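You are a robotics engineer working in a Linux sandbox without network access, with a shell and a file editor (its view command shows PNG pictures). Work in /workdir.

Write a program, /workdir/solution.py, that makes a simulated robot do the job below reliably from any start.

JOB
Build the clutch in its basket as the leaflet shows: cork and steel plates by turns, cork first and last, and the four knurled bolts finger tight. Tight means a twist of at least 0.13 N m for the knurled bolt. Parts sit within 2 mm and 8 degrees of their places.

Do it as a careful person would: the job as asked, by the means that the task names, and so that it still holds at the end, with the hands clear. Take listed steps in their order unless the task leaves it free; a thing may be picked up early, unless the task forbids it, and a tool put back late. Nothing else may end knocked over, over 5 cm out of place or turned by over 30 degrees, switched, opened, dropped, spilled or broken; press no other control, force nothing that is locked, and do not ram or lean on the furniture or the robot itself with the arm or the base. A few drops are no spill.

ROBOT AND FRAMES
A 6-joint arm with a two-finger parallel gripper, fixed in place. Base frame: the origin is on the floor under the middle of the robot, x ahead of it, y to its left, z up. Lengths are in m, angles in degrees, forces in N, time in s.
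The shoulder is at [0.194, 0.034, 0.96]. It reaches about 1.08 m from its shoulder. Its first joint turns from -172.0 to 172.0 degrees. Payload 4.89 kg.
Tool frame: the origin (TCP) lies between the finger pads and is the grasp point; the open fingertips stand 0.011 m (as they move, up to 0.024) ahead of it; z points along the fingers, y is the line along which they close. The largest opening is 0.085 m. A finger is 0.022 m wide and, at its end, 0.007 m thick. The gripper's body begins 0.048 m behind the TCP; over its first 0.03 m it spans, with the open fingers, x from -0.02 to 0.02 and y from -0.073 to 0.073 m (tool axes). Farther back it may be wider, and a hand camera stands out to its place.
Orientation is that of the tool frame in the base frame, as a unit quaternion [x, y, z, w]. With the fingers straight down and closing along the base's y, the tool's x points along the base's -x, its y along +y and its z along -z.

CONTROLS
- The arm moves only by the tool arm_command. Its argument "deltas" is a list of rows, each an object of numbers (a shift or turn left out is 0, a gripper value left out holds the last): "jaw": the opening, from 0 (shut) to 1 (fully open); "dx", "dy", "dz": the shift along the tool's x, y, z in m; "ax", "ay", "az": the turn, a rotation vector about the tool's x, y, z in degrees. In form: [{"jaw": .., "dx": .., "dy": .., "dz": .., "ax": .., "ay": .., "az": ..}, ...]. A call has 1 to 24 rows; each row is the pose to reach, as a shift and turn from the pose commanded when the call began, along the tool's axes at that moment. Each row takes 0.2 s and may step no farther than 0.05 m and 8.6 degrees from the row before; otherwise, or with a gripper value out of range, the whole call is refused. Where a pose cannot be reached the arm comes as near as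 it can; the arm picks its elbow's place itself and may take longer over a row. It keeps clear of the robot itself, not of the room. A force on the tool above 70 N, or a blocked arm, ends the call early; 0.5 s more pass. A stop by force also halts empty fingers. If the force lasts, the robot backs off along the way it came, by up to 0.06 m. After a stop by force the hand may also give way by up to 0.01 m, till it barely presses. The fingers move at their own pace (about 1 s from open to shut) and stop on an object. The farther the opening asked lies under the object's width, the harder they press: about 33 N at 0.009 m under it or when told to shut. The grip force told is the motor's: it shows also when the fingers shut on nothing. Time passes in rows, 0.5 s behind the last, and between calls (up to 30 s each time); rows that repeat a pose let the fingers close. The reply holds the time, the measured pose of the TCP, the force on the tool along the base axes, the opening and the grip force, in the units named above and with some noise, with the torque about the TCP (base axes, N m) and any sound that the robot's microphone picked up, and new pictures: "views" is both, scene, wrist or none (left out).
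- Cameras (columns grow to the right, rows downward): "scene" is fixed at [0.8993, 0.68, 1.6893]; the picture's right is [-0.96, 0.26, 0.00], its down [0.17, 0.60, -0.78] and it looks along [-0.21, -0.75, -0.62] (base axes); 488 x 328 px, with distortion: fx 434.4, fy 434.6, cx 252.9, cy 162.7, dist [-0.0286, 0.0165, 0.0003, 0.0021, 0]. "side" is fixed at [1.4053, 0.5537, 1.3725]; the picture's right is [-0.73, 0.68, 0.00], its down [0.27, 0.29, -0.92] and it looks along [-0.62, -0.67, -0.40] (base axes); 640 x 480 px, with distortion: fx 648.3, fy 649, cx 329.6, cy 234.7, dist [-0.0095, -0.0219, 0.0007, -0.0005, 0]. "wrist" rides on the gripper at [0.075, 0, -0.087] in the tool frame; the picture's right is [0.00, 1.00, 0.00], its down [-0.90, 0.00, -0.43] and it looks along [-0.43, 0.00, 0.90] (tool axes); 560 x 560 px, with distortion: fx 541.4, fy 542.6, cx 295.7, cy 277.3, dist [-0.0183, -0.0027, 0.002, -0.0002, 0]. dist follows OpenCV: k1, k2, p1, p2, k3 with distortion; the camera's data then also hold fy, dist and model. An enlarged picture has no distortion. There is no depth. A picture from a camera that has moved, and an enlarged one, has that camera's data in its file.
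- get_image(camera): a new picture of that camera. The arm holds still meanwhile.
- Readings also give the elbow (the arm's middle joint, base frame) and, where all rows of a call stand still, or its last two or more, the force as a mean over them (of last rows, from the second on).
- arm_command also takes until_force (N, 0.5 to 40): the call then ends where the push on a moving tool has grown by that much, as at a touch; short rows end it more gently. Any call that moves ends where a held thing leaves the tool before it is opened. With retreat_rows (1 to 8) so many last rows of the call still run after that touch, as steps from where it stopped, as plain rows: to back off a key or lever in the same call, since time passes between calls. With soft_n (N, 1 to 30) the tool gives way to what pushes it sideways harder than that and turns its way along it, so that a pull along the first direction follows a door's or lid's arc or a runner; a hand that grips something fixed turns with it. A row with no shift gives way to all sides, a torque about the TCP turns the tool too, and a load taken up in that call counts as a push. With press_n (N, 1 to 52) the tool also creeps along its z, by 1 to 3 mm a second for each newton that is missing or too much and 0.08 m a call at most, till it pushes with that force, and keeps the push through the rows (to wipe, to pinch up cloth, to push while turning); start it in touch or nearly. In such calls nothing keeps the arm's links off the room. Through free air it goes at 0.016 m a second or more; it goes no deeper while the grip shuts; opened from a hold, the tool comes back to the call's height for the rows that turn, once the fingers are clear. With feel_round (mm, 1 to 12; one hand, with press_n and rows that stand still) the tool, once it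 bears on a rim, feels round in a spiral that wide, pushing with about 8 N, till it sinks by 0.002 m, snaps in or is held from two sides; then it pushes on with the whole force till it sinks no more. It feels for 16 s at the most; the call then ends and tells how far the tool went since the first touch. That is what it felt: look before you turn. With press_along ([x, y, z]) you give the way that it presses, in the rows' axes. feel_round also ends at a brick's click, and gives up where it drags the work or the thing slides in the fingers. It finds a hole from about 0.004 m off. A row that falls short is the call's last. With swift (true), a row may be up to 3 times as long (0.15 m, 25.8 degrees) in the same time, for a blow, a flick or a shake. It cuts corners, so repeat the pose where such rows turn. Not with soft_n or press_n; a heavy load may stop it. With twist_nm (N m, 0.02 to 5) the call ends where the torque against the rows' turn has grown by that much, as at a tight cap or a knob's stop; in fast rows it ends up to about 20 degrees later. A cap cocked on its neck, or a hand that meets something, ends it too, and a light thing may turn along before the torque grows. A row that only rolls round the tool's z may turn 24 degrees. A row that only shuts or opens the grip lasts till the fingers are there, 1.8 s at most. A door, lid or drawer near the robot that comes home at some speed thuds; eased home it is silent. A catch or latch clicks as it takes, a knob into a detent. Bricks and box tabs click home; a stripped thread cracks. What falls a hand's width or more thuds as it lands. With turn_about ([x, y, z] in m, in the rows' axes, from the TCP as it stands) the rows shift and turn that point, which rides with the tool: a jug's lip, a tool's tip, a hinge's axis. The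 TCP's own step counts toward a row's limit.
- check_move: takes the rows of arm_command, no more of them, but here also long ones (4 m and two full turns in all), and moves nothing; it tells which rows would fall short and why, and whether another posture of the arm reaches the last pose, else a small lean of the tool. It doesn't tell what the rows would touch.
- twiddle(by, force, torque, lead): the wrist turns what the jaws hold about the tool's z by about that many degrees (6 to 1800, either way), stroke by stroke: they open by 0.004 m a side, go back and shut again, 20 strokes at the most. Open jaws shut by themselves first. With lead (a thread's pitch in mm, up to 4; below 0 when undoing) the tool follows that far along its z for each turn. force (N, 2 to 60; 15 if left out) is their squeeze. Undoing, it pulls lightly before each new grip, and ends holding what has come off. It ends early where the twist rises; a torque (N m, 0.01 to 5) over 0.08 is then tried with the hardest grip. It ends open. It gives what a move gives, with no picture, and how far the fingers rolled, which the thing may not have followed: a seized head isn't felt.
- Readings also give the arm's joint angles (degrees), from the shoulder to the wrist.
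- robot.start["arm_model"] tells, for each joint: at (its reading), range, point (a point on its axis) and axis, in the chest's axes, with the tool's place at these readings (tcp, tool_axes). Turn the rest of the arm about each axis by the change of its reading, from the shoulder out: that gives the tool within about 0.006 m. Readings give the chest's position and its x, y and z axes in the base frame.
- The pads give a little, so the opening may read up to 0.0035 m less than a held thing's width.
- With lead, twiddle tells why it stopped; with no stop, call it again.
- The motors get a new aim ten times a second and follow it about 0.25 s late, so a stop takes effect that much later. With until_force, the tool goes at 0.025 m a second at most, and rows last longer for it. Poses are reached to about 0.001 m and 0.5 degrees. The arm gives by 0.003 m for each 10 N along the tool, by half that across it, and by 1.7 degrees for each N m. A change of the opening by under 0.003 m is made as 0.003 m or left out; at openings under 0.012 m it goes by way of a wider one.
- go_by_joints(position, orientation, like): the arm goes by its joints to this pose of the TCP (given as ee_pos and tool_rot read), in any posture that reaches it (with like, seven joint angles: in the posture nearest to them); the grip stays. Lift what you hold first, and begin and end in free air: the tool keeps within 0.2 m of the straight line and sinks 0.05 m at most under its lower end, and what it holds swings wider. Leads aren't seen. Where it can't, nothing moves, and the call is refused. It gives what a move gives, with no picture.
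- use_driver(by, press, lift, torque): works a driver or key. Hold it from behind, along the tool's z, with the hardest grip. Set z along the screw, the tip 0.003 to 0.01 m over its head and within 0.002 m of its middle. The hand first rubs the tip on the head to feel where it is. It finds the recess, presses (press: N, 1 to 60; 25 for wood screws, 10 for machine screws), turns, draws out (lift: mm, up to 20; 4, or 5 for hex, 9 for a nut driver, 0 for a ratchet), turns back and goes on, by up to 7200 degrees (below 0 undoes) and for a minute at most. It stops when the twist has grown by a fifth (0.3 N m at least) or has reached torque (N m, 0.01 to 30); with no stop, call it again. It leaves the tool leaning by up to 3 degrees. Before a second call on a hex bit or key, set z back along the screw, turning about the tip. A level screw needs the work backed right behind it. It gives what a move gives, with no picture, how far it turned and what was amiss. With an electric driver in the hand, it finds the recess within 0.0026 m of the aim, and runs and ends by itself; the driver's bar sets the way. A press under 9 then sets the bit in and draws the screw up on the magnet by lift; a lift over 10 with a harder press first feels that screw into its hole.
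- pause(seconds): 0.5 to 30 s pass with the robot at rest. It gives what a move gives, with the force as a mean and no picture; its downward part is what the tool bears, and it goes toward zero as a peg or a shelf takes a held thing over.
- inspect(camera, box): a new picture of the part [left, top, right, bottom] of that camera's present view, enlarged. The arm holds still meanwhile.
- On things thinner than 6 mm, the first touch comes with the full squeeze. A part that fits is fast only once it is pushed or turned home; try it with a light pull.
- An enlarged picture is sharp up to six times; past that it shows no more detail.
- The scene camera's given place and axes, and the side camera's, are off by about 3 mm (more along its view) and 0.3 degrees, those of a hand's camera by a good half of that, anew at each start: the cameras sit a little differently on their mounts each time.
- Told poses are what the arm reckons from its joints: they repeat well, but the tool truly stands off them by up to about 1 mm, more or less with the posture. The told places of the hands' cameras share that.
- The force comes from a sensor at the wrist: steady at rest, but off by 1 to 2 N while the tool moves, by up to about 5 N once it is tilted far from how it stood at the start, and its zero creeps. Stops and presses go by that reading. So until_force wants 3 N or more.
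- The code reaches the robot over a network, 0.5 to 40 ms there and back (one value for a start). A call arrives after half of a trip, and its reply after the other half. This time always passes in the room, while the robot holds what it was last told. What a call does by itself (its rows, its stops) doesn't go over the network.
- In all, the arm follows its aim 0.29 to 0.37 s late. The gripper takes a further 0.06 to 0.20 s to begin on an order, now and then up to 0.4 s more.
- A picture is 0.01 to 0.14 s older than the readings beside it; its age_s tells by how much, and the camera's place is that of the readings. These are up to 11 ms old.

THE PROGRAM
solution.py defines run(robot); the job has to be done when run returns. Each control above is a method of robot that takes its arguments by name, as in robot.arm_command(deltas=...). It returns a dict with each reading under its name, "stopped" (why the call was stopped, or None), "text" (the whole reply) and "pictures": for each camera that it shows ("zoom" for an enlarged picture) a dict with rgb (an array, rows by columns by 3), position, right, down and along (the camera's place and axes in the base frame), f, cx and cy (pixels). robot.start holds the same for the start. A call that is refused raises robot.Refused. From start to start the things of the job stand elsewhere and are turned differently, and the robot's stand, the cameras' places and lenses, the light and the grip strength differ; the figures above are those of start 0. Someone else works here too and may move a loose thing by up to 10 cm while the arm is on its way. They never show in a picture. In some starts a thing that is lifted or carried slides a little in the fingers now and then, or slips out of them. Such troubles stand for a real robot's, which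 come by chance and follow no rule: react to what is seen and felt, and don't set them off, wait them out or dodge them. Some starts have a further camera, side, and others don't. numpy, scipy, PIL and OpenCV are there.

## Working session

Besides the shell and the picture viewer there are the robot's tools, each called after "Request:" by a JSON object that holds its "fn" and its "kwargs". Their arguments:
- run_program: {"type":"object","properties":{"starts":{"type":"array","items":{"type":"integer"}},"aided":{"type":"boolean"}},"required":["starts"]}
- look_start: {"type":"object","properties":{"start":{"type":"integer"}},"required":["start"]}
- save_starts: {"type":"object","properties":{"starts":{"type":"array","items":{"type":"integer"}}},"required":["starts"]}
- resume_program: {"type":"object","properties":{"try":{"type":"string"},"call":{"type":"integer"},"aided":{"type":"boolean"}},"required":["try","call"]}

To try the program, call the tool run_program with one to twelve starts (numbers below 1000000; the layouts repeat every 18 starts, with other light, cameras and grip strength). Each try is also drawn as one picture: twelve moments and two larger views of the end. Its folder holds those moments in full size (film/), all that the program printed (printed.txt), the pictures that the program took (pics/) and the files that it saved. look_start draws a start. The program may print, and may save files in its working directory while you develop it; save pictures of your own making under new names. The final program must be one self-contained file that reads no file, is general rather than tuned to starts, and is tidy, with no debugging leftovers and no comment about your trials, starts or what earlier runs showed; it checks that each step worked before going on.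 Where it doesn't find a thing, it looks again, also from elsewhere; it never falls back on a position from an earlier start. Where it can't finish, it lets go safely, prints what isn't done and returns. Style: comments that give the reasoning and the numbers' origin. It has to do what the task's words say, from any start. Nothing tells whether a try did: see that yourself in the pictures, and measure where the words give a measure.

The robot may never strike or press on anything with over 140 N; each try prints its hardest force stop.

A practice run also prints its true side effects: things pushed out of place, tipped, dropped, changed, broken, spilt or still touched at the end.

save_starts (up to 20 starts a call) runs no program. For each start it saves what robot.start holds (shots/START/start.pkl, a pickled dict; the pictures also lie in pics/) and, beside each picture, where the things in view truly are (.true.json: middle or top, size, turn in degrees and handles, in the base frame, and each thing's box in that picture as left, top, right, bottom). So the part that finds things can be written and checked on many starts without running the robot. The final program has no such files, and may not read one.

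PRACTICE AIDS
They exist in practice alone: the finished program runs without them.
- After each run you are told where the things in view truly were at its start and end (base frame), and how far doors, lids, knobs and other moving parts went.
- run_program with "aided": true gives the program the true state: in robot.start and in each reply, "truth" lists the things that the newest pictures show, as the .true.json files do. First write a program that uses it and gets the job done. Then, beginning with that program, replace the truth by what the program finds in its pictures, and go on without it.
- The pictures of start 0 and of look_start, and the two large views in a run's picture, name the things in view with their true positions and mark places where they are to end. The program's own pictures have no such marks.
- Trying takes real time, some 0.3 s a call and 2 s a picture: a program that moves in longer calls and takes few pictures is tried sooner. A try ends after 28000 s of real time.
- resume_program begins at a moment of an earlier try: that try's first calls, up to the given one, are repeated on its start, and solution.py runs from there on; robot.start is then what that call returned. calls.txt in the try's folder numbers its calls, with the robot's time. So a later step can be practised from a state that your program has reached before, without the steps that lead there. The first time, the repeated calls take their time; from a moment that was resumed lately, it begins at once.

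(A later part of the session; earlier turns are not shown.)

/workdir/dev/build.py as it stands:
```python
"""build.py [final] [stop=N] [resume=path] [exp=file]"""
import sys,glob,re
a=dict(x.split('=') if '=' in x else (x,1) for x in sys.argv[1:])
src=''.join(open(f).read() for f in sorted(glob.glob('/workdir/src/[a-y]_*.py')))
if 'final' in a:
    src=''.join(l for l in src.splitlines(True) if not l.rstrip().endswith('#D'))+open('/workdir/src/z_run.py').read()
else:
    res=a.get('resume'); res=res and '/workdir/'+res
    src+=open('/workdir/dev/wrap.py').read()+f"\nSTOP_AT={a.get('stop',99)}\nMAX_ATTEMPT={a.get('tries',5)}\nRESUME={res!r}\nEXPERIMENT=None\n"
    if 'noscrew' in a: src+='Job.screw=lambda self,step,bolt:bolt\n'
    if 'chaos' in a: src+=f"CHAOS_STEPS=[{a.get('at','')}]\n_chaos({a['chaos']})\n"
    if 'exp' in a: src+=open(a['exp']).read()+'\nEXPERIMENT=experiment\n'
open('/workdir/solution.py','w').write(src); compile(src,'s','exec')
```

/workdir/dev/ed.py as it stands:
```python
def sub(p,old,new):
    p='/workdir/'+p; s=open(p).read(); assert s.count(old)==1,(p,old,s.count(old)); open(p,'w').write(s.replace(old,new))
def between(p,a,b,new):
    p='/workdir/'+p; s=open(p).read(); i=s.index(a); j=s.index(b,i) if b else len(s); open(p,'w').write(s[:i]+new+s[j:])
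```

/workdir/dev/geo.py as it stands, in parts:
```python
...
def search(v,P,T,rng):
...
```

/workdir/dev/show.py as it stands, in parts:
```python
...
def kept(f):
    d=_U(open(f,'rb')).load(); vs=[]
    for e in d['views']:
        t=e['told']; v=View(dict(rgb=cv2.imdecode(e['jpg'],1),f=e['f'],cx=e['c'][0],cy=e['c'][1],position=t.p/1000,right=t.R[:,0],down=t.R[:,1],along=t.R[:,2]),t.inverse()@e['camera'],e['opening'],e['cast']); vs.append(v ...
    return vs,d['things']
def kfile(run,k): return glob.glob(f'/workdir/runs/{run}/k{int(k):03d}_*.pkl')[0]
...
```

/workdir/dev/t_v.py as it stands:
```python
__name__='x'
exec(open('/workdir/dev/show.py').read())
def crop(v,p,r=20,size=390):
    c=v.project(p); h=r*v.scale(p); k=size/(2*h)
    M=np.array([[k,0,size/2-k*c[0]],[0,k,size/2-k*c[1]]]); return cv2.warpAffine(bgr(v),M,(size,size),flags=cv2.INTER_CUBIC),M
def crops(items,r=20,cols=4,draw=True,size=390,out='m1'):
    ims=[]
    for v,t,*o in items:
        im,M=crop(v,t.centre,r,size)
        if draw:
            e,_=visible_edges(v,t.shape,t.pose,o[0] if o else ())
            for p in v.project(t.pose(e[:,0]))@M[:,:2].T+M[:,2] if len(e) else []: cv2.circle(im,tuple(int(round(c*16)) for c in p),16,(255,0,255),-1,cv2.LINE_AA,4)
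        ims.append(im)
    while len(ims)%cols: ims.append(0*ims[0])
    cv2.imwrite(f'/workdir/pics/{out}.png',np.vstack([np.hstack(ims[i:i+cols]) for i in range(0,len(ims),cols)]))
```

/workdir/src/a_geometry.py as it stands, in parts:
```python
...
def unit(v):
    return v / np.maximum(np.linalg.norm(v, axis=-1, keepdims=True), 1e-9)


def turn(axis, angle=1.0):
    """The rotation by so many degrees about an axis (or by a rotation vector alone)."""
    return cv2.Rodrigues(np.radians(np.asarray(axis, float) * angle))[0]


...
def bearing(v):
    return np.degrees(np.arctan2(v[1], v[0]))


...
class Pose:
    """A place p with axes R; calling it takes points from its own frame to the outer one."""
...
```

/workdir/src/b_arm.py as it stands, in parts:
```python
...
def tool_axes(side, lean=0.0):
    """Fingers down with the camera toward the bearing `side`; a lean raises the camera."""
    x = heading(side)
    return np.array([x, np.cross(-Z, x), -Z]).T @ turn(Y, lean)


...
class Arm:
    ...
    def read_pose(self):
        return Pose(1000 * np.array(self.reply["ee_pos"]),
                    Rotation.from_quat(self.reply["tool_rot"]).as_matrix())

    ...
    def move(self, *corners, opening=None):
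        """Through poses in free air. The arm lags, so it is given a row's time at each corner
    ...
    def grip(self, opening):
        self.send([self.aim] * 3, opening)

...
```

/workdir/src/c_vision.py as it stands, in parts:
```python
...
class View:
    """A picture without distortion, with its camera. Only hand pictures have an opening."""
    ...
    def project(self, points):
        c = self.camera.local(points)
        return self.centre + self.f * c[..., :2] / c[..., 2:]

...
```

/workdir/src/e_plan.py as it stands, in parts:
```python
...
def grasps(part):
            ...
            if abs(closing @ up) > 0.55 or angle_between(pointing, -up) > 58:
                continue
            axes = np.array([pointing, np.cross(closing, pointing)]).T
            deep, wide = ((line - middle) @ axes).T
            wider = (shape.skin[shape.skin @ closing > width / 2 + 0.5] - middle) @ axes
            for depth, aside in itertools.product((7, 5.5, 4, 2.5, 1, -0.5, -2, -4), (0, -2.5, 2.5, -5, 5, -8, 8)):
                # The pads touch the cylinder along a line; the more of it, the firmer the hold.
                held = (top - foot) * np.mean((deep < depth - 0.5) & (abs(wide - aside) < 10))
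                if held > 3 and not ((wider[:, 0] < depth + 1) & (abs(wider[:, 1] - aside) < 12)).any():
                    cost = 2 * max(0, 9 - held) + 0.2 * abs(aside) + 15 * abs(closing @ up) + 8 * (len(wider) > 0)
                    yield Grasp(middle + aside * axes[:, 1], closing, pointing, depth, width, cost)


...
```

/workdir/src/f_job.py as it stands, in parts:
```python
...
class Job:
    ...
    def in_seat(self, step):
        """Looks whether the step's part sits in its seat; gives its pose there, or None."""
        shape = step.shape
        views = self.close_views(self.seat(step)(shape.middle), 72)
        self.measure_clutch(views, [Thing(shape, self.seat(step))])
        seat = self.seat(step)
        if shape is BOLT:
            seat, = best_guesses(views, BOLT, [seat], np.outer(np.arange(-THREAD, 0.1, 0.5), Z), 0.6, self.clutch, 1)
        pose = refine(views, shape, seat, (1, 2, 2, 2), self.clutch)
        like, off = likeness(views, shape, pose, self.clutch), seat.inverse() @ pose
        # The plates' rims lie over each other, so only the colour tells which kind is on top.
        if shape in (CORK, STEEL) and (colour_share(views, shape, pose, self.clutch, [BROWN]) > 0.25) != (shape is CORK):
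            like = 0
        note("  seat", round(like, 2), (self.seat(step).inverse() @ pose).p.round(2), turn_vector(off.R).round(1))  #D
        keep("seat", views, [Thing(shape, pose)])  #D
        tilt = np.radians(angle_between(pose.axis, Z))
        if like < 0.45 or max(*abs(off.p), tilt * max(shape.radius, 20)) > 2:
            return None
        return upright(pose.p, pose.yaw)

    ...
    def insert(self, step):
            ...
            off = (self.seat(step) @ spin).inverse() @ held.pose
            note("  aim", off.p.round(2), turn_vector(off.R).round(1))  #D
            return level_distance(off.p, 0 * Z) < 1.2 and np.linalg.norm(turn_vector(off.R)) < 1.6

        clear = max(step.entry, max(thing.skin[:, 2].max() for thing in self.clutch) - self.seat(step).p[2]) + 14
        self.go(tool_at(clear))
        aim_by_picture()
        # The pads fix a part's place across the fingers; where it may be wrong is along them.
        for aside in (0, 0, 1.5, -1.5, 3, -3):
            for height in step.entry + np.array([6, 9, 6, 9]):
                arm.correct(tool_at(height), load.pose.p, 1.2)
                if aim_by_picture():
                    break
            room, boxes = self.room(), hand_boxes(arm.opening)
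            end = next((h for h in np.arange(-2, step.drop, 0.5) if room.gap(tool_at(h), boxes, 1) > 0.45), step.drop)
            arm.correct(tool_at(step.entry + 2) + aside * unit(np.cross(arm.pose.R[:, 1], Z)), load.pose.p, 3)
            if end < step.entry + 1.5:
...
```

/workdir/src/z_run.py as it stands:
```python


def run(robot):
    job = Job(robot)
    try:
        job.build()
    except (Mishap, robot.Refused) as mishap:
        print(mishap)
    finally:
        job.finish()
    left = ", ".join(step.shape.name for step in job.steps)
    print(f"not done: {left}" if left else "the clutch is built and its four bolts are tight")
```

View /workdir/pics/m1.png

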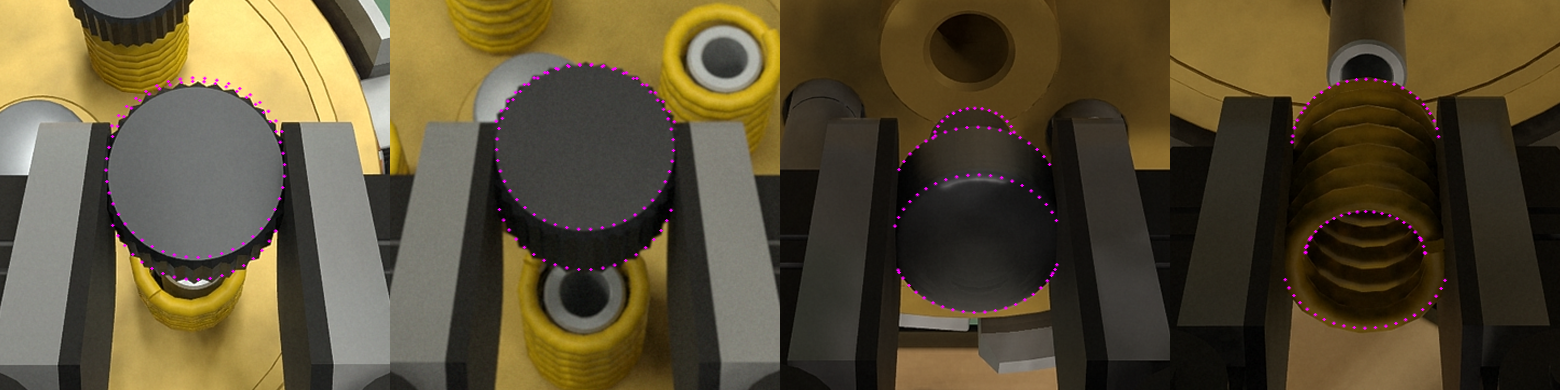

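```bash
cd /workdir && cat > /tmp/t.py <<'EOF'
exec(open('/workdir/dev/t_v.py').read())
items=[]
for run,ks in (('028_start23',(89,)),('028_start28',(104,105,108,109)),):
    for k in ks:
        views,things=kept(kfile(run,k)); print(kfile(run,k))
        items+=[(v,things[0]) for v in views[:2]]
crops(items,r=28)
EOF
python3 /tmp/t.py; sed -n '265,300p' runs/028_start28/log.txt | cut -c1-130; grep -h " seat " runs/028*/log.txt | awk '{print $4}' | sort -n | tr '\n' ' ' | cut -c1-700
```

```text
/workdir/runs/028_start23/k089_seat.pkl
/workdir/runs/028_start28/k104_study.pkl
/workdir/runs/028_start28/k105_hover.pkl
/workdir/runs/028_start28/k108_study.pkl
/workdir/runs/028_start28/k109_hover.pkl
[ 545  1636]   seat 0.1 [-0.63  0.29 -0.69] [ 0.2 -0.1 -0. ]
[ 570  1672]    bolt [ 235. -769.  738.] 0.88 [ 229. -771.  755.] 0.88
[ 570  1672] survey 12 furniture 6 missing {}
[ 574  1680]   study bolt 0.75 [ 228.7 -771.8  754.5] [-0.2 -0.4 -0.2] tilt 90.0
[ 574  1683]    grasp cost 90 of 5369
[ 574  1688]    grasp cost 90 of 5369
[ 574  1692]    grasp cost 90 of 5369
[ 574  1696]    grasp cost 90 of 5369
[ 574  1700]    grasp cost 90 of 5369
[ 574  1704]    grasp cost 90 of 5369
[ 574  1707]    grasp cost 90 of 5369
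[ 574  1707]    grasp cost 17.5 of 1800
[ 576  1735]   hover 0.59 [-0.11  0.06  0.03] lean 0 spread 4.5
[ 579  1742]   gripped 20.1 of 20.0114797362273 short 0.0 [0.1, -0.4, 0.5] 30.9
[ 582  1760]   set down bolt 90 1 [ 482. -430.  749.] short 0.0
[ 588  1772]   study bolt 0.87 [ 490.5 -419.4  747.9] [-1.1  0.6  1.1] tilt 89.8
[ 588  1772]    grasp cost 47.2 of 5386
[ 590  1776]   hover 0.78 [-0.16 -0.27 -0.02] lean 45 spread 4.5
[ 593  1785]   gripped 17.7 of 18.0 short 0.0 [-2.6, 0.7, 1.5] 30.4
[ 597  1800]   load 0.75 moved [0.21 0.05 0.15] [-0. -0.  0.]
[ 597  1800]   aim [-1.27 -0.71 40.09] [ 0.   0.1 -0.1]
[ 599  1803]   load 0.67 moved [0.14 0.02 0.11] [ 0. -0. -0.]
[ 599  1803]   aim [-0.01 -0.01 15.79] [ 0.   0.1 -0.3]
[ 601  1814]   end 7.9 drop 3 True [0.3, -1.7, -0.9]
[ 604  1819]   load 0.69 moved [0.05 0.02 0.04] [ 0.  0. -0.]
[ 604  1819]   aim [-0.5  -0.25 15.63] [-0.   0.1 -0.2]
[ 606  1832]   end 7.9 drop 3 True [-1.5, -0.5, -0.7]
[ 609  1839]   load 0.63 moved [ 0.   -0.01  0.01] [ 0.  0. -0.]
[ 609  1839]   aim [ 0.27  0.05 16.1 ] [-0.1  0.1 -0.1]
[ 611  1851]   end 9.3 drop 3 True [-1.0, -1.8, 0.2]
[ 614  1859]   load 0.66 moved [0.   0.01 0.01] [ 0.  0. -0.]
[ 614  1859]   aim [ 0.29  0.09 15.23] [ 0.  -0.  -0.1]
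[ 616  1878]   end 1.0 drop 3 True [0.4, -1.8, -0.9]
[ 622  1893]   seat 0.91 [0.03 0.08 0.8 ] [ 0.1 -0.   0. ]
[ 623  1896] END steps left 0 clock 1052.7 cpu 105 MB 264
MISHAP MISHAP MISHAP seat seat seat seat seat seat seat seat seat seat seat seat seat seat seat seat seat seat seat seat seat seat seat seat seat seat seat seat seat seat seat seat seat seat seat seat seat seat seat seat seat seat seat seat seat seat seat seat seat seat seat seat seat seat seat seat seat seat seat seat seat seat seat seat seat seat seat seat seat seat seat seat seat seat seat seat seat seat seat seat seat seat seat seat seat seat seat seat seat seat seat seat seat seat seat seat seat seat seat seat seat seat seat seat seat seat seat seat seat seat seat seat seat seat seat seat seat seat seat seat seat seat seat seat seat seat seat seat seat seat seat seat seat seat seat seat
```

View /workdir/pics/m1.png

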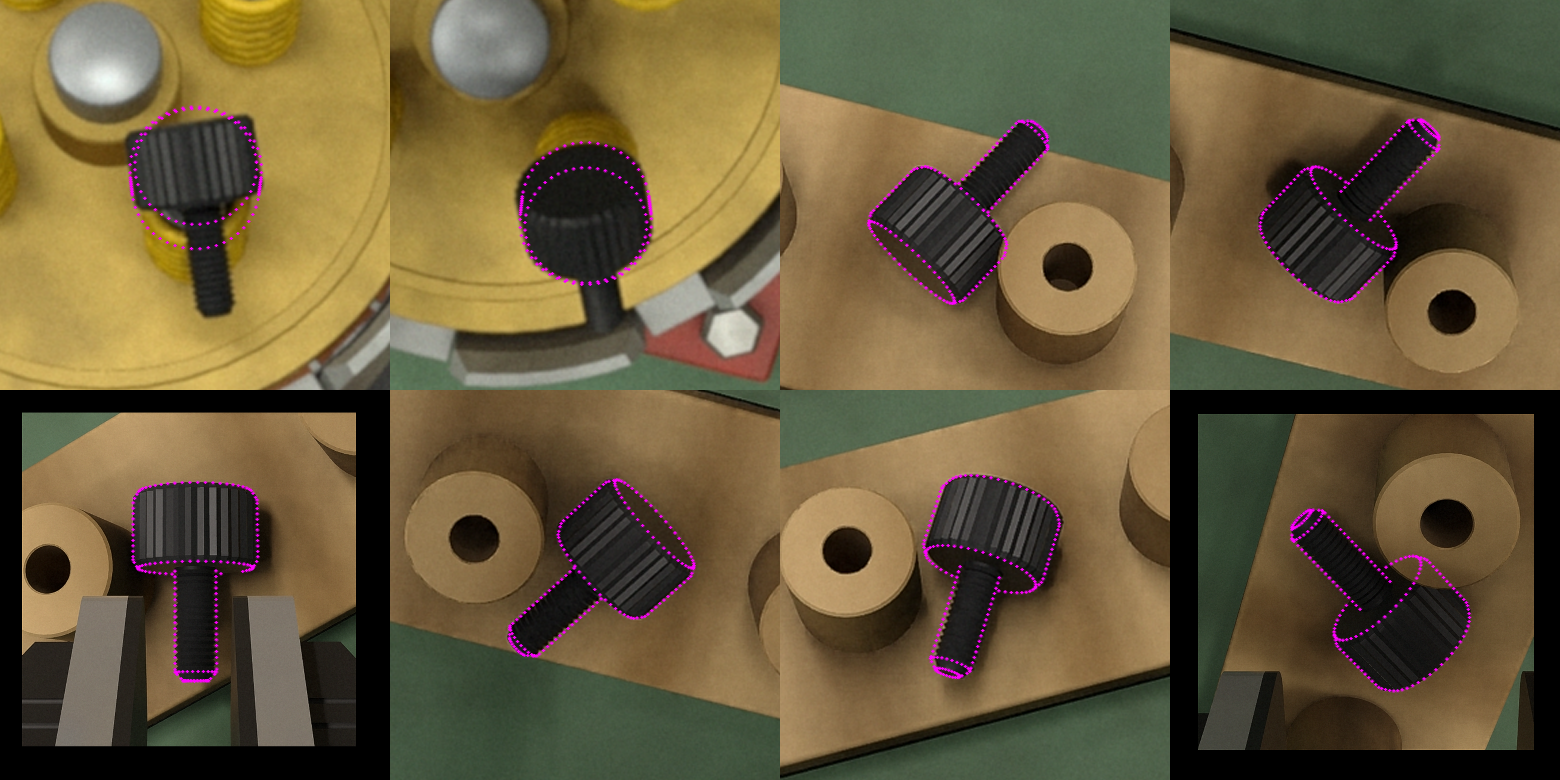

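```bash
cd /workdir && python3 - <<'EOF'
import glob,re,collections
d=collections.defaultdict(list)
for f in sorted(glob.glob('runs/02[6-8]*/log.txt')):
    step=''
    for l in open(f):
        if '== step' in l: step=re.search(r'step \d+ (.*) k\d',l)[1]
        m=re.search(r'   seat (\S+) \[(.*?)\] \[(.*?)\]',l)
        if m: d[step].append((float(m[1]),f[5:-8],l[1:5],m[2]))
for k,v in d.items():
    v.sort(); print(k,len(v),'low:',[x[0] for x in v if x[0]<0.45][-5:],'mid:',[(x[0]) for x in v if x[0]>=0.45][:12])
    print('    ',[x for x in v if 0.3<x[0]<0.68][:8])
EOF
```

```text
thrust washer 20 low: [] mid: [0.89, 0.93, 0.94, 0.94, 0.94, 0.94, 0.95, 0.95, 0.95, 0.95, 0.95, 0.95]
     []
hub 17 low: [0.11] mid: [0.73, 0.75, 0.76, 0.76, 0.77, 0.77, 0.77, 0.78, 0.8, 0.8, 0.81, 0.81]
     []
cork plate 64 low: [] mid: [0.83, 0.83, 0.85, 0.85, 0.85, 0.85, 0.86, 0.86, 0.87, 0.87, 0.87, 0.87]
     []
steel plate 50 low: [0.0, 0.0] mid: [0.82, 0.87, 0.88, 0.9, 0.9, 0.91, 0.91, 0.91, 0.91, 0.91, 0.91, 0.91]
     []
pressure plate 17 low: [0.09] mid: [0.85, 0.87, 0.88, 0.88, 0.89, 0.89, 0.89, 0.91, 0.91, 0.91, 0.91, 0.92]
     []
thrust button 24 low: [0.13, 0.13, 0.13, 0.13, 0.14] mid: [0.83, 0.86, 0.89, 0.89, 0.9, 0.9, 0.91, 0.91, 0.93, 0.93, 0.94]
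     []
spring 53 low: [0.24, 0.24, 0.24, 0.24, 0.26] mid: [0.74, 0.76, 0.76, 0.76, 0.77, 0.77, 0.77, 0.78, 0.79, 0.8, 0.8, 0.8]
     []
bolt 59 low: [0.14, 0.14, 0.14, 0.15, 0.16] mid: [0.58, 0.72, 0.8, 0.83, 0.84, 0.84, 0.84, 0.86, 0.86, 0.86, 0.86, 0.86]
     [(0.58, '028_start23', ' 463', '-0.63  0.44 -6.2 ')]
```

```bash
cd /workdir && cat > /tmp/e.py <<'EOF'
exec(open('/workdir/dev/ed.py').read())
sub('src/f_job.py','if like < 0.45 or max(*abs(off.p)','if like < 0.62 or max(*abs(off.p)')
sub('src/f_job.py','for aside in (0, 0, 1.5, -1.5, 3, -3):','for aside in (0, 0, -1.5, 1.5, -3, 3):')
sub('src/e_plan.py','if held > 3 and not ((wider','if held > (5 if len(wider) else 3) and not ((wider')
EOF
python3 /tmp/e.py && python3 dev/build.py noscrew stop=11 tries=4 chaos=0.22 at=0,1,2,3,4,5,6,7,8,9,10
```

```text
(no output)
```

Request:
{"fn": "run_program", "kwargs": {"starts": [18,21,22,24,25,26,27,29]}}

```text
start 18: the program ran to its end; ended at 437 s after 284 calls; force stops 0; side effects: none; picture: runs/029_start18/film.png
truly, at the start (base frame, m): thrust washer middle [0.736, -0.545, 0.759], turned -135.0 degrees; clutch hub middle [0.475, -0.412, 0.764], turned 167.0 degrees; pressure plate middle [0.394, -0.767, 0.766], turned -157.0 degrees; cork plate middle [0.691, -0.177, 0.759], turned -135.0 degrees; steel plate middle [0.384, -0.554, 0.759], turned -135.0 degrees; cork plate middle [0.586, -0.283, 0.759], turned -135.0 degrees; steel plate middle [0.278, -0.66, 0.759], turned -135.0 degrees; cork plate middle [0.793, -0.279, 0.759], turned -135.0 degrees; steel plate middle [0.486, -0.655, 0.759], turned -135.0 degrees; cork plate middle [0.687, -0.385, 0.759], turned -135.0 degrees; thrust button middle [0.352, -0.644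, 0.758], turned -61.0 degrees; clutch spring middle [0.872, -0.1, 0.752], turned -84.0 degrees; clutch spring middle [0.74, -0.073, 0.752], turned 120.0 degrees; clutch spring middle [0.959, -0.333, 0.752], turned 38.0 degrees; clutch spring middle [0.819, -0.053, 0.752], turned -172.0 degrees; knurled bolt middle [0.137, -0.811, 0.749], turned -135.0 degrees
truly, at the end (base frame, m): thrust washer middle [0.597, -0.527, 0.775], turned -135.0 degrees; clutch hub middle [0.598, -0.527, 0.8], turned 135.0 degrees; pressure plate middle [0.598, -0.527, 0.806], turned -135.0 degrees; cork plate middle [0.598, -0.527, 0.786], turned -135.0 degrees; steel plate middle [0.598, -0.527, 0.784], turned -135.0 degrees; cork plate middle [0.598, -0.527, 0.791], turned -135.0 degrees; steel plate middle [0.598, -0.526, 0.789], turned -135.0 degrees; cork plate middle [0.597, -0.527, 0.781], turned -135.0 degrees; steel plate middle [0.598, -0.526, 0.794], turned -135.0 degrees; cork plate middle [0.597, -0.527, 0.796], turned -135.0 degrees; thrust button middle [0.598, -0.527, 0.813], turned -61.0 degrees; clutch spring middle [0.872, -0.1, 0.752], turned -84.0 degrees; clutch spring middle [0.74, -0.073, 0.752], turned 120.0 degrees; clutch spring middle [0.959, -0.333, 0.752], turned 38.0 degrees; clutch spring middle [0.819, -0.053, 0.752], turned -172.0 degrees; knurled bolt middle [0.137, -0.811, 0.749], turned -135.0 degrees
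steps left 8

start 21: the program ran to its end; ended at 304 s after 165 calls; force stops 0; side effects: none; picture: runs/029_start21/film.png
truly, at the start (base frame, m): thrust washer middle [0.729, -0.577, 0.759], turned -139.0 degrees; clutch hub middle [0.502, -0.389, 0.764], turned -129.0 degrees; pressure plate middle [0.38, -0.715, 0.766], turned 70.0 degrees; cork plate middle [0.73, -0.207, 0.759], turned -135.0 degrees; steel plate middle [0.392, -0.533, 0.759], turned -137.0 degrees; cork plate middle [0.624, -0.313, 0.759], turned -135.0 degrees; steel plate middle [0.282, -0.635, 0.759], turned -137.0 degrees; cork plate middle [0.832, -0.309, 0.759], turned -135.0 degrees; steel plate middle [0.49, -0.638, 0.759], turned -137.0 degrees; cork plate middle [0.726, -0.415, 0.759], turned -135.0 degrees; thrust button middle [0.413, -0.843, 0.75], turned -134.0 degrees; clutch spring middle [0.961, -0.247, 0.752], turned -121.0 degrees; clutch spring middle [0.863, -0.405, 0.752], turned 117.0 degrees; clutch spring middle [0.564, -0.252, 0.752], turned 179.0 degrees; clutch spring middle [0.937, -0.069, 0.752], turned -8.0 degrees; knurled bolt middle [0.134, -0.747, 0.749], turned -59.0 degrees
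truly, at the end (base frame, m): 
thrust washer: forced drop
thrust washer: no way to take the thrust washer
thrust washer: no way to take the thrust washer
thrust washer: no way to take the thrust washer
steps left 19

start 22: the program ran to its end; ended at 306 s after 174 calls; force stops 0; side effects: none; picture: runs/029_start22/film.png
truly, at the start (base frame, m): thrust washer middle [0.611, 0.459, 0.759], turned -39.0 degrees; clutch hub middle [0.441, 0.234, 0.764], turned -38.0 degrees; pressure plate middle [0.786, 0.146, 0.766], turned 26.0 degrees; cork plate middle [0.246, 0.473, 0.759], turned -47.0 degrees; steel plate middle [0.579, 0.125, 0.759], turned -42.0 degrees; cork plate middle [0.349, 0.363, 0.759], turned -47.0 degrees; steel plate middle [0.691, 0.024, 0.759], turned -42.0 degrees; cork plate middle [0.352, 0.571, 0.759], turned -47.0 degrees; steel plate middle [0.675, 0.232, 0.759], turned -42.0 degrees; cork plate middle [0.454, 0.461, 0.759], turned -47.0 degrees; thrust button middle [0.863, 0.253, 0.75], turned -108.0 degrees; clutch spring middle [0.318, 0.74, 0.752], turned -11.0 degrees; clutch spring middle [0.113, 0.603, 0.752], turned -1.0 degrees; clutch spring middle [0.243, 0.65, 0.76], turned -171.0 degrees; clutch spring middle [0.192, 0.4, 0.752], turned -178.0 degrees; knurled bolt middle [0.73, -0.093, 0.749], turned -149.0 degrees
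truly, at the end (base frame, m): thrust washer middle [0.562, 0.35, 0.775], turned -39.0 degrees; clutch hub middle [0.533, 0.325, 0.832], turned -47.0 degrees; pressure plate middle [0.786, 0.146, 0.766], turned 26.0 degrees; cork plate middle [0.246, 0.473, 0.759], turned -47.0 degrees; steel plate middle [0.579, 0.125, 0.759], turned -42.0 degrees; cork plate middle [0.349, 0.363, 0.759], turned -47.0 degrees; steel plate middle [0.691, 0.024, 0.759], turned -42.0 degrees; cork plate middle [0.352, 0.571, 0.759], turned -47.0 degrees; steel plate middle [0.675, 0.232, 0.759], turned -42.0 degrees; cork plate middle [0.454, 0.461, 0.759], turned -47.0 degrees; thrust button middle [0.863, 0.253, 0.75], turned -108.0 degrees; clutch spring middle [0.318, 0.74, 0.752], turned -11.0 degrees; clutch spring middle [0.113, 0.603, 0.752], turned -1.0 degrees; clutch spring middle [0.243, 0.65, 0.76], turned -171.0 degrees; clutch spring middle [0.192, 0.4, 0.752], turned -178.0 degrees; knurled bolt middle [0.73, -0.093, 0.749], turned -149.0 degrees
hub: forced drop
hub: no hub found
hub: no hub found
hub: no hub found
steps left 18

start 24: the program ran to its end; ended at 292 s after 164 calls; force stops 0; side effects: none; picture: runs/029_start24/film.png
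truly, at the start (base frame, m): thrust washer middle [0.672, -0.542, 0.759], turned -135.0 degrees; clutch hub middle [0.414, -0.407, 0.764], turned 35.0 degrees; pressure plate middle [0.315, -0.683, 0.764], turned 112.0 degrees; cork plate middle [0.66, -0.207, 0.759], turned -135.0 degrees; steel plate middle [0.313, -0.554, 0.759], turned -135.0 degrees; cork plate middle [0.554, -0.313, 0.759], turned -135.0 degrees; steel plate middle [0.207, -0.66, 0.759], turned -135.0 degrees; cork plate middle [0.762, -0.309, 0.759], turned -135.0 degrees; steel plate middle [0.415, -0.655, 0.759], turned -135.0 degrees; cork plate middle [0.656, -0.415, 0.759], turned -135.0 degrees; thrust button middle [0.641, -0.668, 0.75], turned -59.0 degrees; clutch spring middle [0.742, -0.018, 0.752], turned 119.0 degrees; clutch spring middle [0.683, -0.071, 0.752], turned -134.0 degrees; clutch spring middle [0.807, -0.414, 0.752], turned -81.0 degrees; clutch spring middle [0.866, -0.15, 0.752], turned 20.0 degrees; knurled bolt middle [0.093, -0.649, 0.749], turned 168.0 degrees
truly, at the end (base frame, m): 
thrust washer: forced drop
thrust washer: no way to take the thrust washer
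thrust washer: no way to take the thrust washer
thrust washer: no way to take the thrust washer
steps left 19

start 25: the program ran to its end; ended at 527 s after 337 calls; force stops 0; side effects: none; picture: runs/029_start25/film.png
truly, at the start (base frame, m): thrust washer middle [0.634, -0.523, 0.759], turned -143.0 degrees; clutch hub middle [0.436, -0.36, 0.764], turned -69.0 degrees; pressure plate middle [0.337, -0.7, 0.763], turned -15.0 degrees; cork plate middle [0.66, -0.136, 0.759], turned -135.0 degrees; steel plate middle [0.304, -0.472, 0.759], turned -135.0 degrees; cork plate middle [0.554, -0.242, 0.759], turned -135.0 degrees; steel plate middle [0.198, -0.578, 0.759], turned -135.0 degrees; cork plate middle [0.762, -0.238, 0.759], turned -135.0 degrees; steel plate middle [0.406, -0.573, 0.759], turned -135.0 degrees; cork plate middle [0.656, -0.344, 0.759], turned -135.0 degrees; thrust button middle [0.331, -0.398, 0.75], turned 148.0 degrees; clutch spring middle [0.73, 0.053, 0.752], turned 54.0 degrees; clutch spring middle [0.858, -0.279, 0.752], turned -68.0 degrees; clutch spring middle [0.728, -0.033, 0.76], turned -74.0 degrees; clutch spring middle [0.895, -0.118, 0.752], turned -30.0 degrees; knurled bolt middle [0.058, -0.656, 0.749], turned -37.0 degrees
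truly, at the end (base frame, m): thrust washer middle [0.527, -0.456, 0.775], turned -143.0 degrees; clutch hub middle [0.527, -0.456, 0.8], turned -45.0 degrees; pressure plate middle [0.337, -0.7, 0.763], turned -15.0 degrees; cork plate middle [0.66, -0.136, 0.759], turned -135.0 degrees; steel plate middle [0.453, -0.474, 0.78], turned -113.0 degrees; cork plate middle [0.554, -0.242, 0.759], turned -135.0 degrees; steel plate middle [0.527, -0.456, 0.784], turned -135.0 degrees; cork plate middle [0.527, -0.455, 0.781], turned -135.0 degrees; steel plate middle [0.529, -0.457, 0.806], turned -133.0 degrees; cork plate middle [0.527, -0.456, 0.786], turned -135.0 degrees; thrust button middle [0.331, -0.398, 0.75], turned 148.0 degrees; clutch spring middle [0.73, 0.053, 0.752], turned 54.0 degrees; clutch spring middle [0.858, -0.279, 0.752], turned -68.0 degrees; clutch spring middle [0.728, -0.033, 0.76], turned -74.0 degrees; clutch spring middle [0.895, -0.118, 0.752], turned -30.0 degrees; knurled bolt middle [0.058, -0.656, 0.749], turned -37.0 degrees
steel plate: forced drop
steel plate: the steel plate isn't in its seat
steel plate: the steel plate isn't in its seat
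steel plate: the steel plate isn't in its seat
steps left 14

start 26: the program ran to its end; ended at 321 s after 174 calls; force stops 0; side effects: none; picture: runs/029_start26/film.png
truly, at the start (base frame, m): thrust washer middle [0.66, -0.472, 0.759], turned -127.0 degrees; clutch hub middle [0.402, -0.355, 0.764], turned -127.0 degrees; pressure plate middle [0.355, -0.71, 0.758], turned -124.0 degrees; cork plate middle [0.637, -0.134, 0.759], turned -133.0 degrees; steel plate middle [0.301, -0.456, 0.759], turned -135.0 degrees; cork plate middle [0.534, -0.242, 0.759], turned -133.0 degrees; steel plate middle [0.195, -0.563, 0.759], turned -135.0 degrees; cork plate middle [0.742, -0.233, 0.759], turned -133.0 degrees; steel plate middle [0.403, -0.558, 0.759], turned -135.0 degrees; cork plate middle [0.639, -0.342, 0.759], turned -133.0 degrees; thrust button middle [0.336, -0.546, 0.758], turned 31.0 degrees; clutch spring middle [0.476, -0.176, 0.752], turned -136.0 degrees; clutch spring middle [0.744, 0.059, 0.752], turned -85.0 degrees; clutch spring middle [0.905, -0.074, 0.752], turned -43.0 degrees; clutch spring middle [0.859, -0.346, 0.752], turned -173.0 degrees; knurled bolt middle [0.082, -0.685, 0.749], turned 94.0 degrees
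truly, at the end (base frame, m): thrust washer middle [0.526, -0.456, 0.775], turned -143.0 degrees; clutch hub middle [0.524, -0.449, 0.814], turned -138.0 degrees; pressure plate middle [0.355, -0.71, 0.758], turned -124.0 degrees; cork plate middle [0.637, -0.134, 0.759], turned -133.0 degrees; steel plate middle [0.301, -0.456, 0.759], turned -135.0 degrees; cork plate middle [0.534, -0.242, 0.759], turned -133.0 degrees; steel plate middle [0.195, -0.563, 0.759], turned -135.0 degrees; cork plate middle [0.742, -0.233, 0.759], turned -133.0 degrees; steel plate middle [0.403, -0.558, 0.759], turned -135.0 degrees; cork plate middle [0.639, -0.342, 0.759], turned -133.0 degrees; thrust button middle [0.336, -0.546, 0.758], turned 31.0 degrees; clutch spring middle [0.476, -0.176, 0.752], turned -136.0 degrees; clutch spring middle [0.744, 0.059, 0.752], turned -85.0 degrees; clutch spring middle [0.905, -0.074, 0.752], turned -43.0 degrees; clutch spring middle [0.859, -0.346, 0.752], turned -173.0 degrees; knurled bolt middle [0.082, -0.685, 0.749], turned 94.0 degrees
hub: forced drop
hub: no hub found
hub: no hub found
hub: no hub found
steps left 18

start 27: the program ran to its end; ended at 322 s after 175 calls; force stops 0; side effects: none; picture: runs/029_start27/film.png
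truly, at the start (base frame, m): thrust washer middle [0.736, -0.404, 0.759], turned -135.0 degrees; clutch hub middle [0.472, -0.286, 0.764], turned 39.0 degrees; pressure plate middle [0.382, -0.581, 0.766], turned 53.0 degrees; cork plate middle [0.714, -0.052, 0.759], turned -134.0 degrees; steel plate middle [0.377, -0.403, 0.759], turned -132.0 degrees; cork plate middle [0.609, -0.16, 0.759], turned -134.0 degrees; steel plate middle [0.276, -0.514, 0.759], turned -132.0 degrees; cork plate middle [0.817, -0.152, 0.759], turned -134.0 degrees; steel plate middle [0.483, -0.5, 0.759], turned -132.0 degrees; cork plate middle [0.713, -0.26, 0.759], turned -134.0 degrees; thrust button middle [0.729, -0.329, 0.75], turned 3.0 degrees; clutch spring middle [0.868, 0.037, 0.752], turned -157.0 degrees; clutch spring middle [0.833, -0.305, 0.752], turned -94.0 degrees; clutch spring middle [0.914, -0.187, 0.752], turned -37.0 degrees; clutch spring middle [0.934, 0.092, 0.752], turned -5.0 degrees; knurled bolt middle [0.148, -0.576, 0.757], turned 94.0 degrees
truly, at the end (base frame, m): thrust washer middle [0.597, -0.386, 0.775], turned -136.0 degrees; clutch hub middle [0.565, -0.367, 0.832], turned 47.0 degrees; pressure plate middle [0.382, -0.581, 0.766], turned 53.0 degrees; cork plate middle [0.714, -0.052, 0.759], turned -134.0 degrees; steel plate middle [0.377, -0.403, 0.759], turned -132.0 degrees; cork plate middle [0.609, -0.16, 0.759], turned -134.0 degrees; steel plate middle [0.276, -0.514, 0.759], turned -132.0 degrees; cork plate middle [0.817, -0.152, 0.759], turned -134.0 degrees; steel plate middle [0.483, -0.5, 0.759], turned -132.0 degrees; cork plate middle [0.713, -0.26, 0.759], turned -134.0 degrees; thrust button middle [0.729, -0.329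, 0.75], turned 3.0 degrees; clutch spring middle [0.868, 0.037, 0.752], turned -157.0 degrees; clutch spring middle [0.833, -0.305, 0.752], turned -94.0 degrees; clutch spring middle [0.914, -0.187, 0.752], turned -37.0 degrees; clutch spring middle [0.934, 0.092, 0.752], turned -5.0 degrees; knurled bolt middle [0.148, -0.576, 0.757], turned 94.0 degrees
hub: forced drop
hub: no hub found
hub: no hub found
hub: no hub found
steps left 18

start 29: the program ran to its end; ended at 531 s after 322 calls; force stops 0; side effects: none; picture: runs/029_start29/film.png
truly, at the start (base frame, m): thrust washer middle [0.665, -0.474, 0.759], turned -135.0 degrees; clutch hub middle [0.401, -0.31, 0.764], turned -99.0 degrees; pressure plate middle [0.297, -0.595, 0.764], turned 144.0 degrees; cork plate middle [0.66, -0.136, 0.759], turned -135.0 degrees; steel plate middle [0.296, -0.46, 0.759], turned -136.0 degrees; cork plate middle [0.554, -0.243, 0.759], turned -135.0 degrees; steel plate middle [0.188, -0.564, 0.759], turned -136.0 degrees; cork plate middle [0.762, -0.238, 0.759], turned -135.0 degrees; steel plate middle [0.396, -0.564, 0.759], turned -136.0 degrees; cork plate middle [0.655, -0.344, 0.759], turned -135.0 degrees; thrust button middle [0.708, -0.525, 0.75], turned -15.0 degrees; clutch spring middle [0.495, -0.178, 0.752], turned 55.0 degrees; clutch spring middle [0.894, -0.194, 0.752], turned 138.0 degrees; clutch spring middle [0.75, 0.004, 0.752], turned 83.0 degrees; clutch spring middle [0.673, -0.007, 0.752], turned -19.0 degrees; knurled bolt middle [0.066, -0.656, 0.749], turned 141.0 degrees
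truly, at the end (base frame, m): thrust washer middle [0.526, -0.457, 0.775], turned -151.0 degrees; clutch hub middle [0.527, -0.456, 0.8], turned -137.0 degrees; pressure plate middle [0.297, -0.595, 0.765], turned 144.0 degrees; cork plate middle [0.525, -0.457, 0.808], turned -135.0 degrees; steel plate middle [0.296, -0.46, 0.759], turned -136.0 degrees; cork plate middle [0.554, -0.243, 0.759], turned -135.0 degrees; steel plate middle [0.527, -0.456, 0.784], turned -136.0 degrees; cork plate middle [0.527, -0.456, 0.782], turned -136.0 degrees; steel plate middle [0.395, -0.566, 0.759], turned -137.0 degrees; cork plate middle [0.567, -0.412, 0.783], turned -140.0 degrees; thrust button middle [0.708, -0.525, 0.75], turned -15.0 degrees; clutch spring middle [0.495, -0.178, 0.752], turned 55.0 degrees; clutch spring middle [0.894, -0.194, 0.752], turned 138.0 degrees; clutch spring middle [0.75, 0.004, 0.752], turned 83.0 degrees; clutch spring middle [0.673, -0.007, 0.752], turned -19.0 degrees; knurled bolt middle [0.066, -0.656, 0.749], turned 141.0 degrees
steel plate: forced drop
cork plate: a move ended early (stopped in row 5: the held thing left the tool; the commanded pose is now the measured one)
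cork plate: forced drop
cork plate: the cork plate isn't in its seat
cork plate: the fingers met something over the cork plate
steps left 15
```

```bash
cd /workdir; for s in 21 24 22 26 27 25 29; do echo "--- $s"; grep -E "MISHAP|fallen|DROPPED|missing|seat 0.[0-6]|blocked" runs/029_start$s/log.txt | cut -c1-140 | head -14; ls runs/029_start$s/*fallen* | xargs -n1 basename | tr '\n' ' '; done; cat > /tmp/t.py <<'EOF'
exec(open('/workdir/dev/t_v.py').read())
items=[]
for s in (21,24,22,26,27,25,29):
    f=sorted(glob.glob(f'/workdir/runs/029_start{s}/*fallen*'))
    for g in f[:1 if s!=29 else 2]:
        views,things=kept(g); items+=[(v,things[0]) for v in views[:1]]
crops(items,r=105)
EOF
python3 /tmp/t.py
```

```text
--- 21
[  41   119] survey 12 furniture 6 missing {}
[  54   176]   DROPPED thrust washer [-13.  -6.   0.]
[  54   176] MISHAP forced drop k 3
[  58   181]   seat 0.07 [-1.52 -0.52  2.63] [ 0.3 -0.1  0. ]
[  83   241] survey 12 furniture 6 missing {'thrust washer': 1}
[  87   274]   fallen thrust washer 0.89 [-28.   -8.5  34. ] tilt 3
[  91   292] MISHAP no way to take the thrust washer k 7
[  95   300]   seat 0.07 [-1.76 -0.61  1.02] [-0.1  0.   0.1]
[ 120   370] survey 12 furniture 6 missing {'thrust washer': 1}
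[ 124   399]   fallen thrust washer 0.94 [-28.5  -8.5  34.6] tilt 2
[ 128   416] MISHAP no way to take the thrust washer k 11
[ 132   424]   seat 0.06 [-1.39 -0.58  2.99] [ 0.2 -0.1 -0. ]
[ 157   487] survey 12 furniture 6 missing {'thrust washer': 1}
[ 161   519]   fallen thrust washer 0.93 [-28.1  -8.5  35.3] tilt 2
k006_fallen.pkl k010_fallen.pkl k014_fallen.pkl --- 24
[  41   103] survey 12 furniture 6 missing {}
[  53   151]   DROPPED thrust washer [-41. -33.   0.]
[  53   151] MISHAP forced drop k 3
[  57   157]   seat 0.05 [-0.5   0.28 -0.24] [ 0.2 -0.2  0. ]
[  82   211] survey 12 furniture 6 missing {'thrust washer': 1}
[  86   240]   fallen thrust washer 0.94 [-21.2 -17.7  33.7] tilt 2
[  90   252] MISHAP no way to take the thrust washer k 7
[  94   259]   seat 0.06 [-0.53  0.36  0.11] [ 0.3 -0.5  0. ]
[ 119   319] survey 12 furniture 6 missing {'thrust washer': 1}
[ 123   358]   fallen thrust washer 0.94 [-21.1 -17.7  34.1] tilt 3
[ 127   372] MISHAP no way to take the thrust washer k 11
[ 131   380]   seat 0.05 [-0.53  0.41  0.11] [ 0.1 -0.3  0. ]
[ 156   467] survey 12 furniture 6 missing {'thrust washer': 1}
[ 160   511]   fallen thrust washer 0.94 [-21.1 -17.5  33.8] tilt 3
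k006_fallen.pkl k010_fallen.pkl k014_fallen.pkl --- 22
[  41    98] survey 12 furniture 6 missing {}
[  75   197]   DROPPED hub [39. -1.  0.]
[  75   197] MISHAP forced drop k 8
[  79   202]   seat 0.1 [ 0.46 -0.15 -1.46] [0.1 0.6 0.7]
[ 104   258] survey 12 furniture 6 missing {'hub': 1}
[ 108   293]   fallen hub 0.41 [38.1 -2.6 80.9] tilt 1
[ 108   293] MISHAP no hub found k 11
[ 112   311]   seat 0.12 [-0.15 -0.12 -1.02] [-0.  -1.4 -0.4]
[ 137   378] survey 12 furniture 6 missing {'hub': 1}
[ 141   426]   fallen hub 0.22 [36.3 -5.  75.2] tilt 7
[ 141   426] MISHAP no hub found k 14
[ 145   443]   seat 0.13 [-0.13 -0.03 -0.95] [-0.  -1.3 -0.2]
[ 170   511] survey 12 furniture 6 missing {'hub': 1}
[ 174   548]   fallen hub 0.21 [36.8 -9.1 82.4] tilt 18
k011_fallen.pkl k014_fallen.pkl k017_fallen.pkl --- 26
[  41   107] survey 12 furniture 6 missing {}
[  75   204]   DROPPED hub [22.  2.  0.]
[  75   204] MISHAP forced drop k 8
[  79   210]   seat 0.21 [ 0.9   0.35 -0.43] [ 1.   0.  -1.2]
[ 104   277] survey 12 furniture 6 missing {'hub': 1}
[ 108   325]   fallen hub 0.18 [-1.6  4.1 73.5] tilt 28
[ 108   325] MISHAP no hub found k 11
[ 112   339]   seat 0.22 [ 0.26  0.13 -0.78] [0.9 0.8 0.6]
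[ 137   426] survey 12 furniture 6 missing {'hub': 1}
[ 141   477]   fallen hub 0.19 [ 5.8 -7.9 63.7] tilt 9
[ 141   477] MISHAP no hub found k 14
[ 145   493]   seat 0.21 [ 0.11 -0.04 -0.39] [0.3 1.7 0.6]
[ 170   555] survey 12 furniture 6 missing {'hub': 1}
[ 174   595]   fallen hub 0.2 [ 5.7 -8.  64.5] tilt 9
k011_fallen.pkl k014_fallen.pkl k017_fallen.pkl --- 27
[  41   107] survey 12 furniture 6 missing {}
[  76   213]   DROPPED hub [40.  4. -0.]
[  76   213] MISHAP forced drop k 8
[  80   219]   seat 0.11 [ 0.07 -0.2  -1.5 ] [1.  0.2 1.5]
[ 105   286] survey 12 furniture 6 missing {'hub': 1}
[ 109   336]   fallen hub 0.18 [36.7  8.7 75.6] tilt 15
[ 109   336] MISHAP no hub found k 11
[ 113   355]   seat 0.12 [ 0.32  0.38 -0.78] [0.8 0.6 0.3]
[ 138   437] survey 12 furniture 6 missing {'hub': 1}
[ 142   482]   fallen hub 0.19 [36.   6.  80.6] tilt 17
[ 142   483] MISHAP no hub found k 14
[ 146   500]   seat 0.1 [ 0.41  0.4  -0.55] [ 0.5  0.  -0.3]
[ 171   559] survey 12 furniture 6 missing {'hub': 1}
[ 175   594]   fallen hub 0.18 [37.   6.9 86.1] tilt 9
k011_fallen.pkl k014_fallen.pkl k017_fallen.pkl --- 25
[  41    96] survey 12 furniture 6 missing {}
[ 164   419]   DROPPED steel plate [23. 33.  0.]
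[ 164   419] MISHAP forced drop k 28
[ 193   490] survey 12 furniture 6 missing {'steel plate': 1}
[ 197   524]   fallen steel plate 0.88 [  2.7 168.3  18. ] tilt 0
[ 222   593]   seat 0.34 [-0.11  0.3  -1.23] [-1.7  0.1  0.7]
[ 222   593] MISHAP the steel plate isn't in its seat k 37
[ 226   598]   seat 0.32 [ 0.13  0.23 -1.27] [-1.9  0.   0.6]
[ 252   648] survey 12 furniture 6 missing {'steel plate': 2}
[ 256   679]   fallen steel plate 0.85 [-2.6 -0.7 64.7] tilt 19
[ 280   747]   seat 0.36 [-0.17  0.22 -1.83] [-1.4  0.4 -1. ]
[ 280   747] MISHAP the steel plate isn't in its seat k 46
[ 284   752]   seat 0.35 [-0.23  0.26 -1.78] [-1.5  0.7 -0.3]
[ 309   807] survey 12 furniture 6 missing {'steel plate': 2}
k031_fallen.pkl k040_fallen.pkl k049_fallen.pkl --- 29
[  41   114] survey 12 furniture 6 missing {}
[ 120   338]   DROPPED steel plate [15. 33.  0.]
[ 120   338] MISHAP forced drop k 18
[ 149   421] survey 12 furniture 6 missing {}
[ 184   529] MISHAP a move ended early (stopped in row 5: the held thing left the tool; the commanded pose is now the measured one) k 27
[ 213   588] survey 12 furniture 6 missing {}
[ 225   631]   DROPPED cork plate [ -3. -44.  -0.]
[ 225   631] MISHAP forced drop k 31
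[ 254   688] survey 12 furniture 6 missing {'cork plate': 1}
[ 258   715]   fallen cork plate 0.44 [-0.4  0.4 45.2] tilt 4
[ 280   802]   seat 0.34 [ 0.38 -0.08 -1.69] [3.1 3.6 0.2]
[ 280   802] MISHAP the cork plate isn't in its seat k 39
[ 284   807]   seat 0.3 [ 0.93 -0.21 -3.03] [ 3.  -0.9  0.3]
[ 309   856] survey 12 furniture 6 missing {'cork plate': 2}
k034_fallen.pkl k042_fallen.pkl 
```

View /workdir/pics/m1.png

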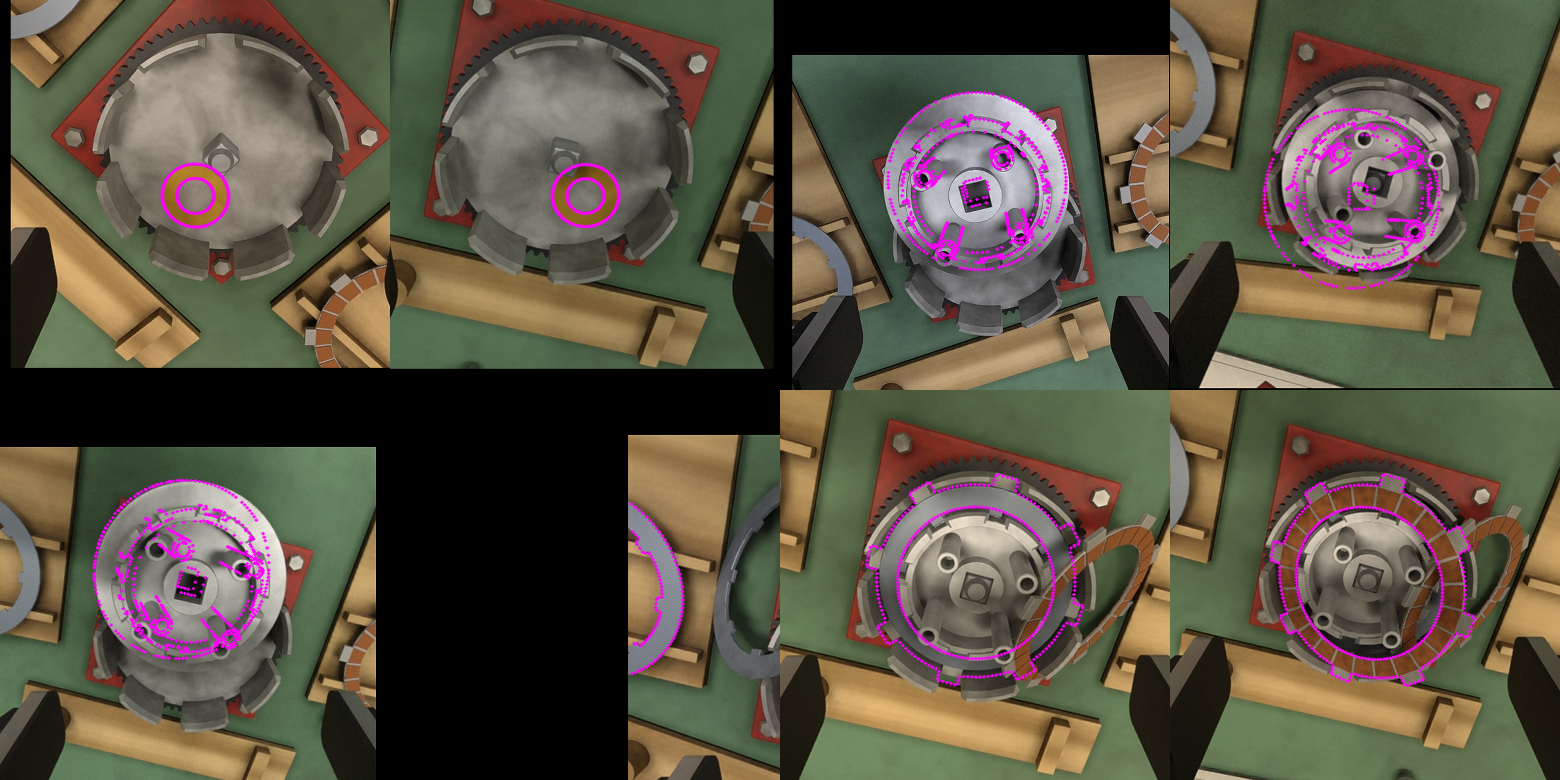

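```bash
cd /workdir && cat > dev/x_finger.py <<'EOF'
def experiment(job):
    arm=job.arm; pic=job.robot.start['pictures']['side']; v=View(pic)
    out=[]
    for p,side,op in ((np.array([800.,-50,1050]),bearing(v.camera.axis),36),(np.array([800.,-50,1050]),bearing(v.camera.axis),14),(np.array([800.,-50,1050]),bearing(v.camera.axis)+90,36)):
        side=bearing(p-v.camera.p)+(side-bearing(v.camera.axis))
        R=tool_axes(side,0)
        R=turn(np.cross(Z,unit((p-v.camera.p)*[1,1,0])),20)@R
        arm.move(Pose(p,R),opening=op); arm.grip(op)
        u,w=v.project(p-R[:,2]*15); box=[int(u-55),int(w-55),int(u+55),int(w+55)]
        z=job.robot.inspect(camera='side',box=box)['pictures']['zoom']
        out.append((z,arm.read_pose().p,arm.read_pose().R,arm.opening))
    _pk.dump(out,open('fing.pkl','wb'))
EOF
python3 dev/build.py exp=dev/x_finger.py
```

```text
(no output)
```

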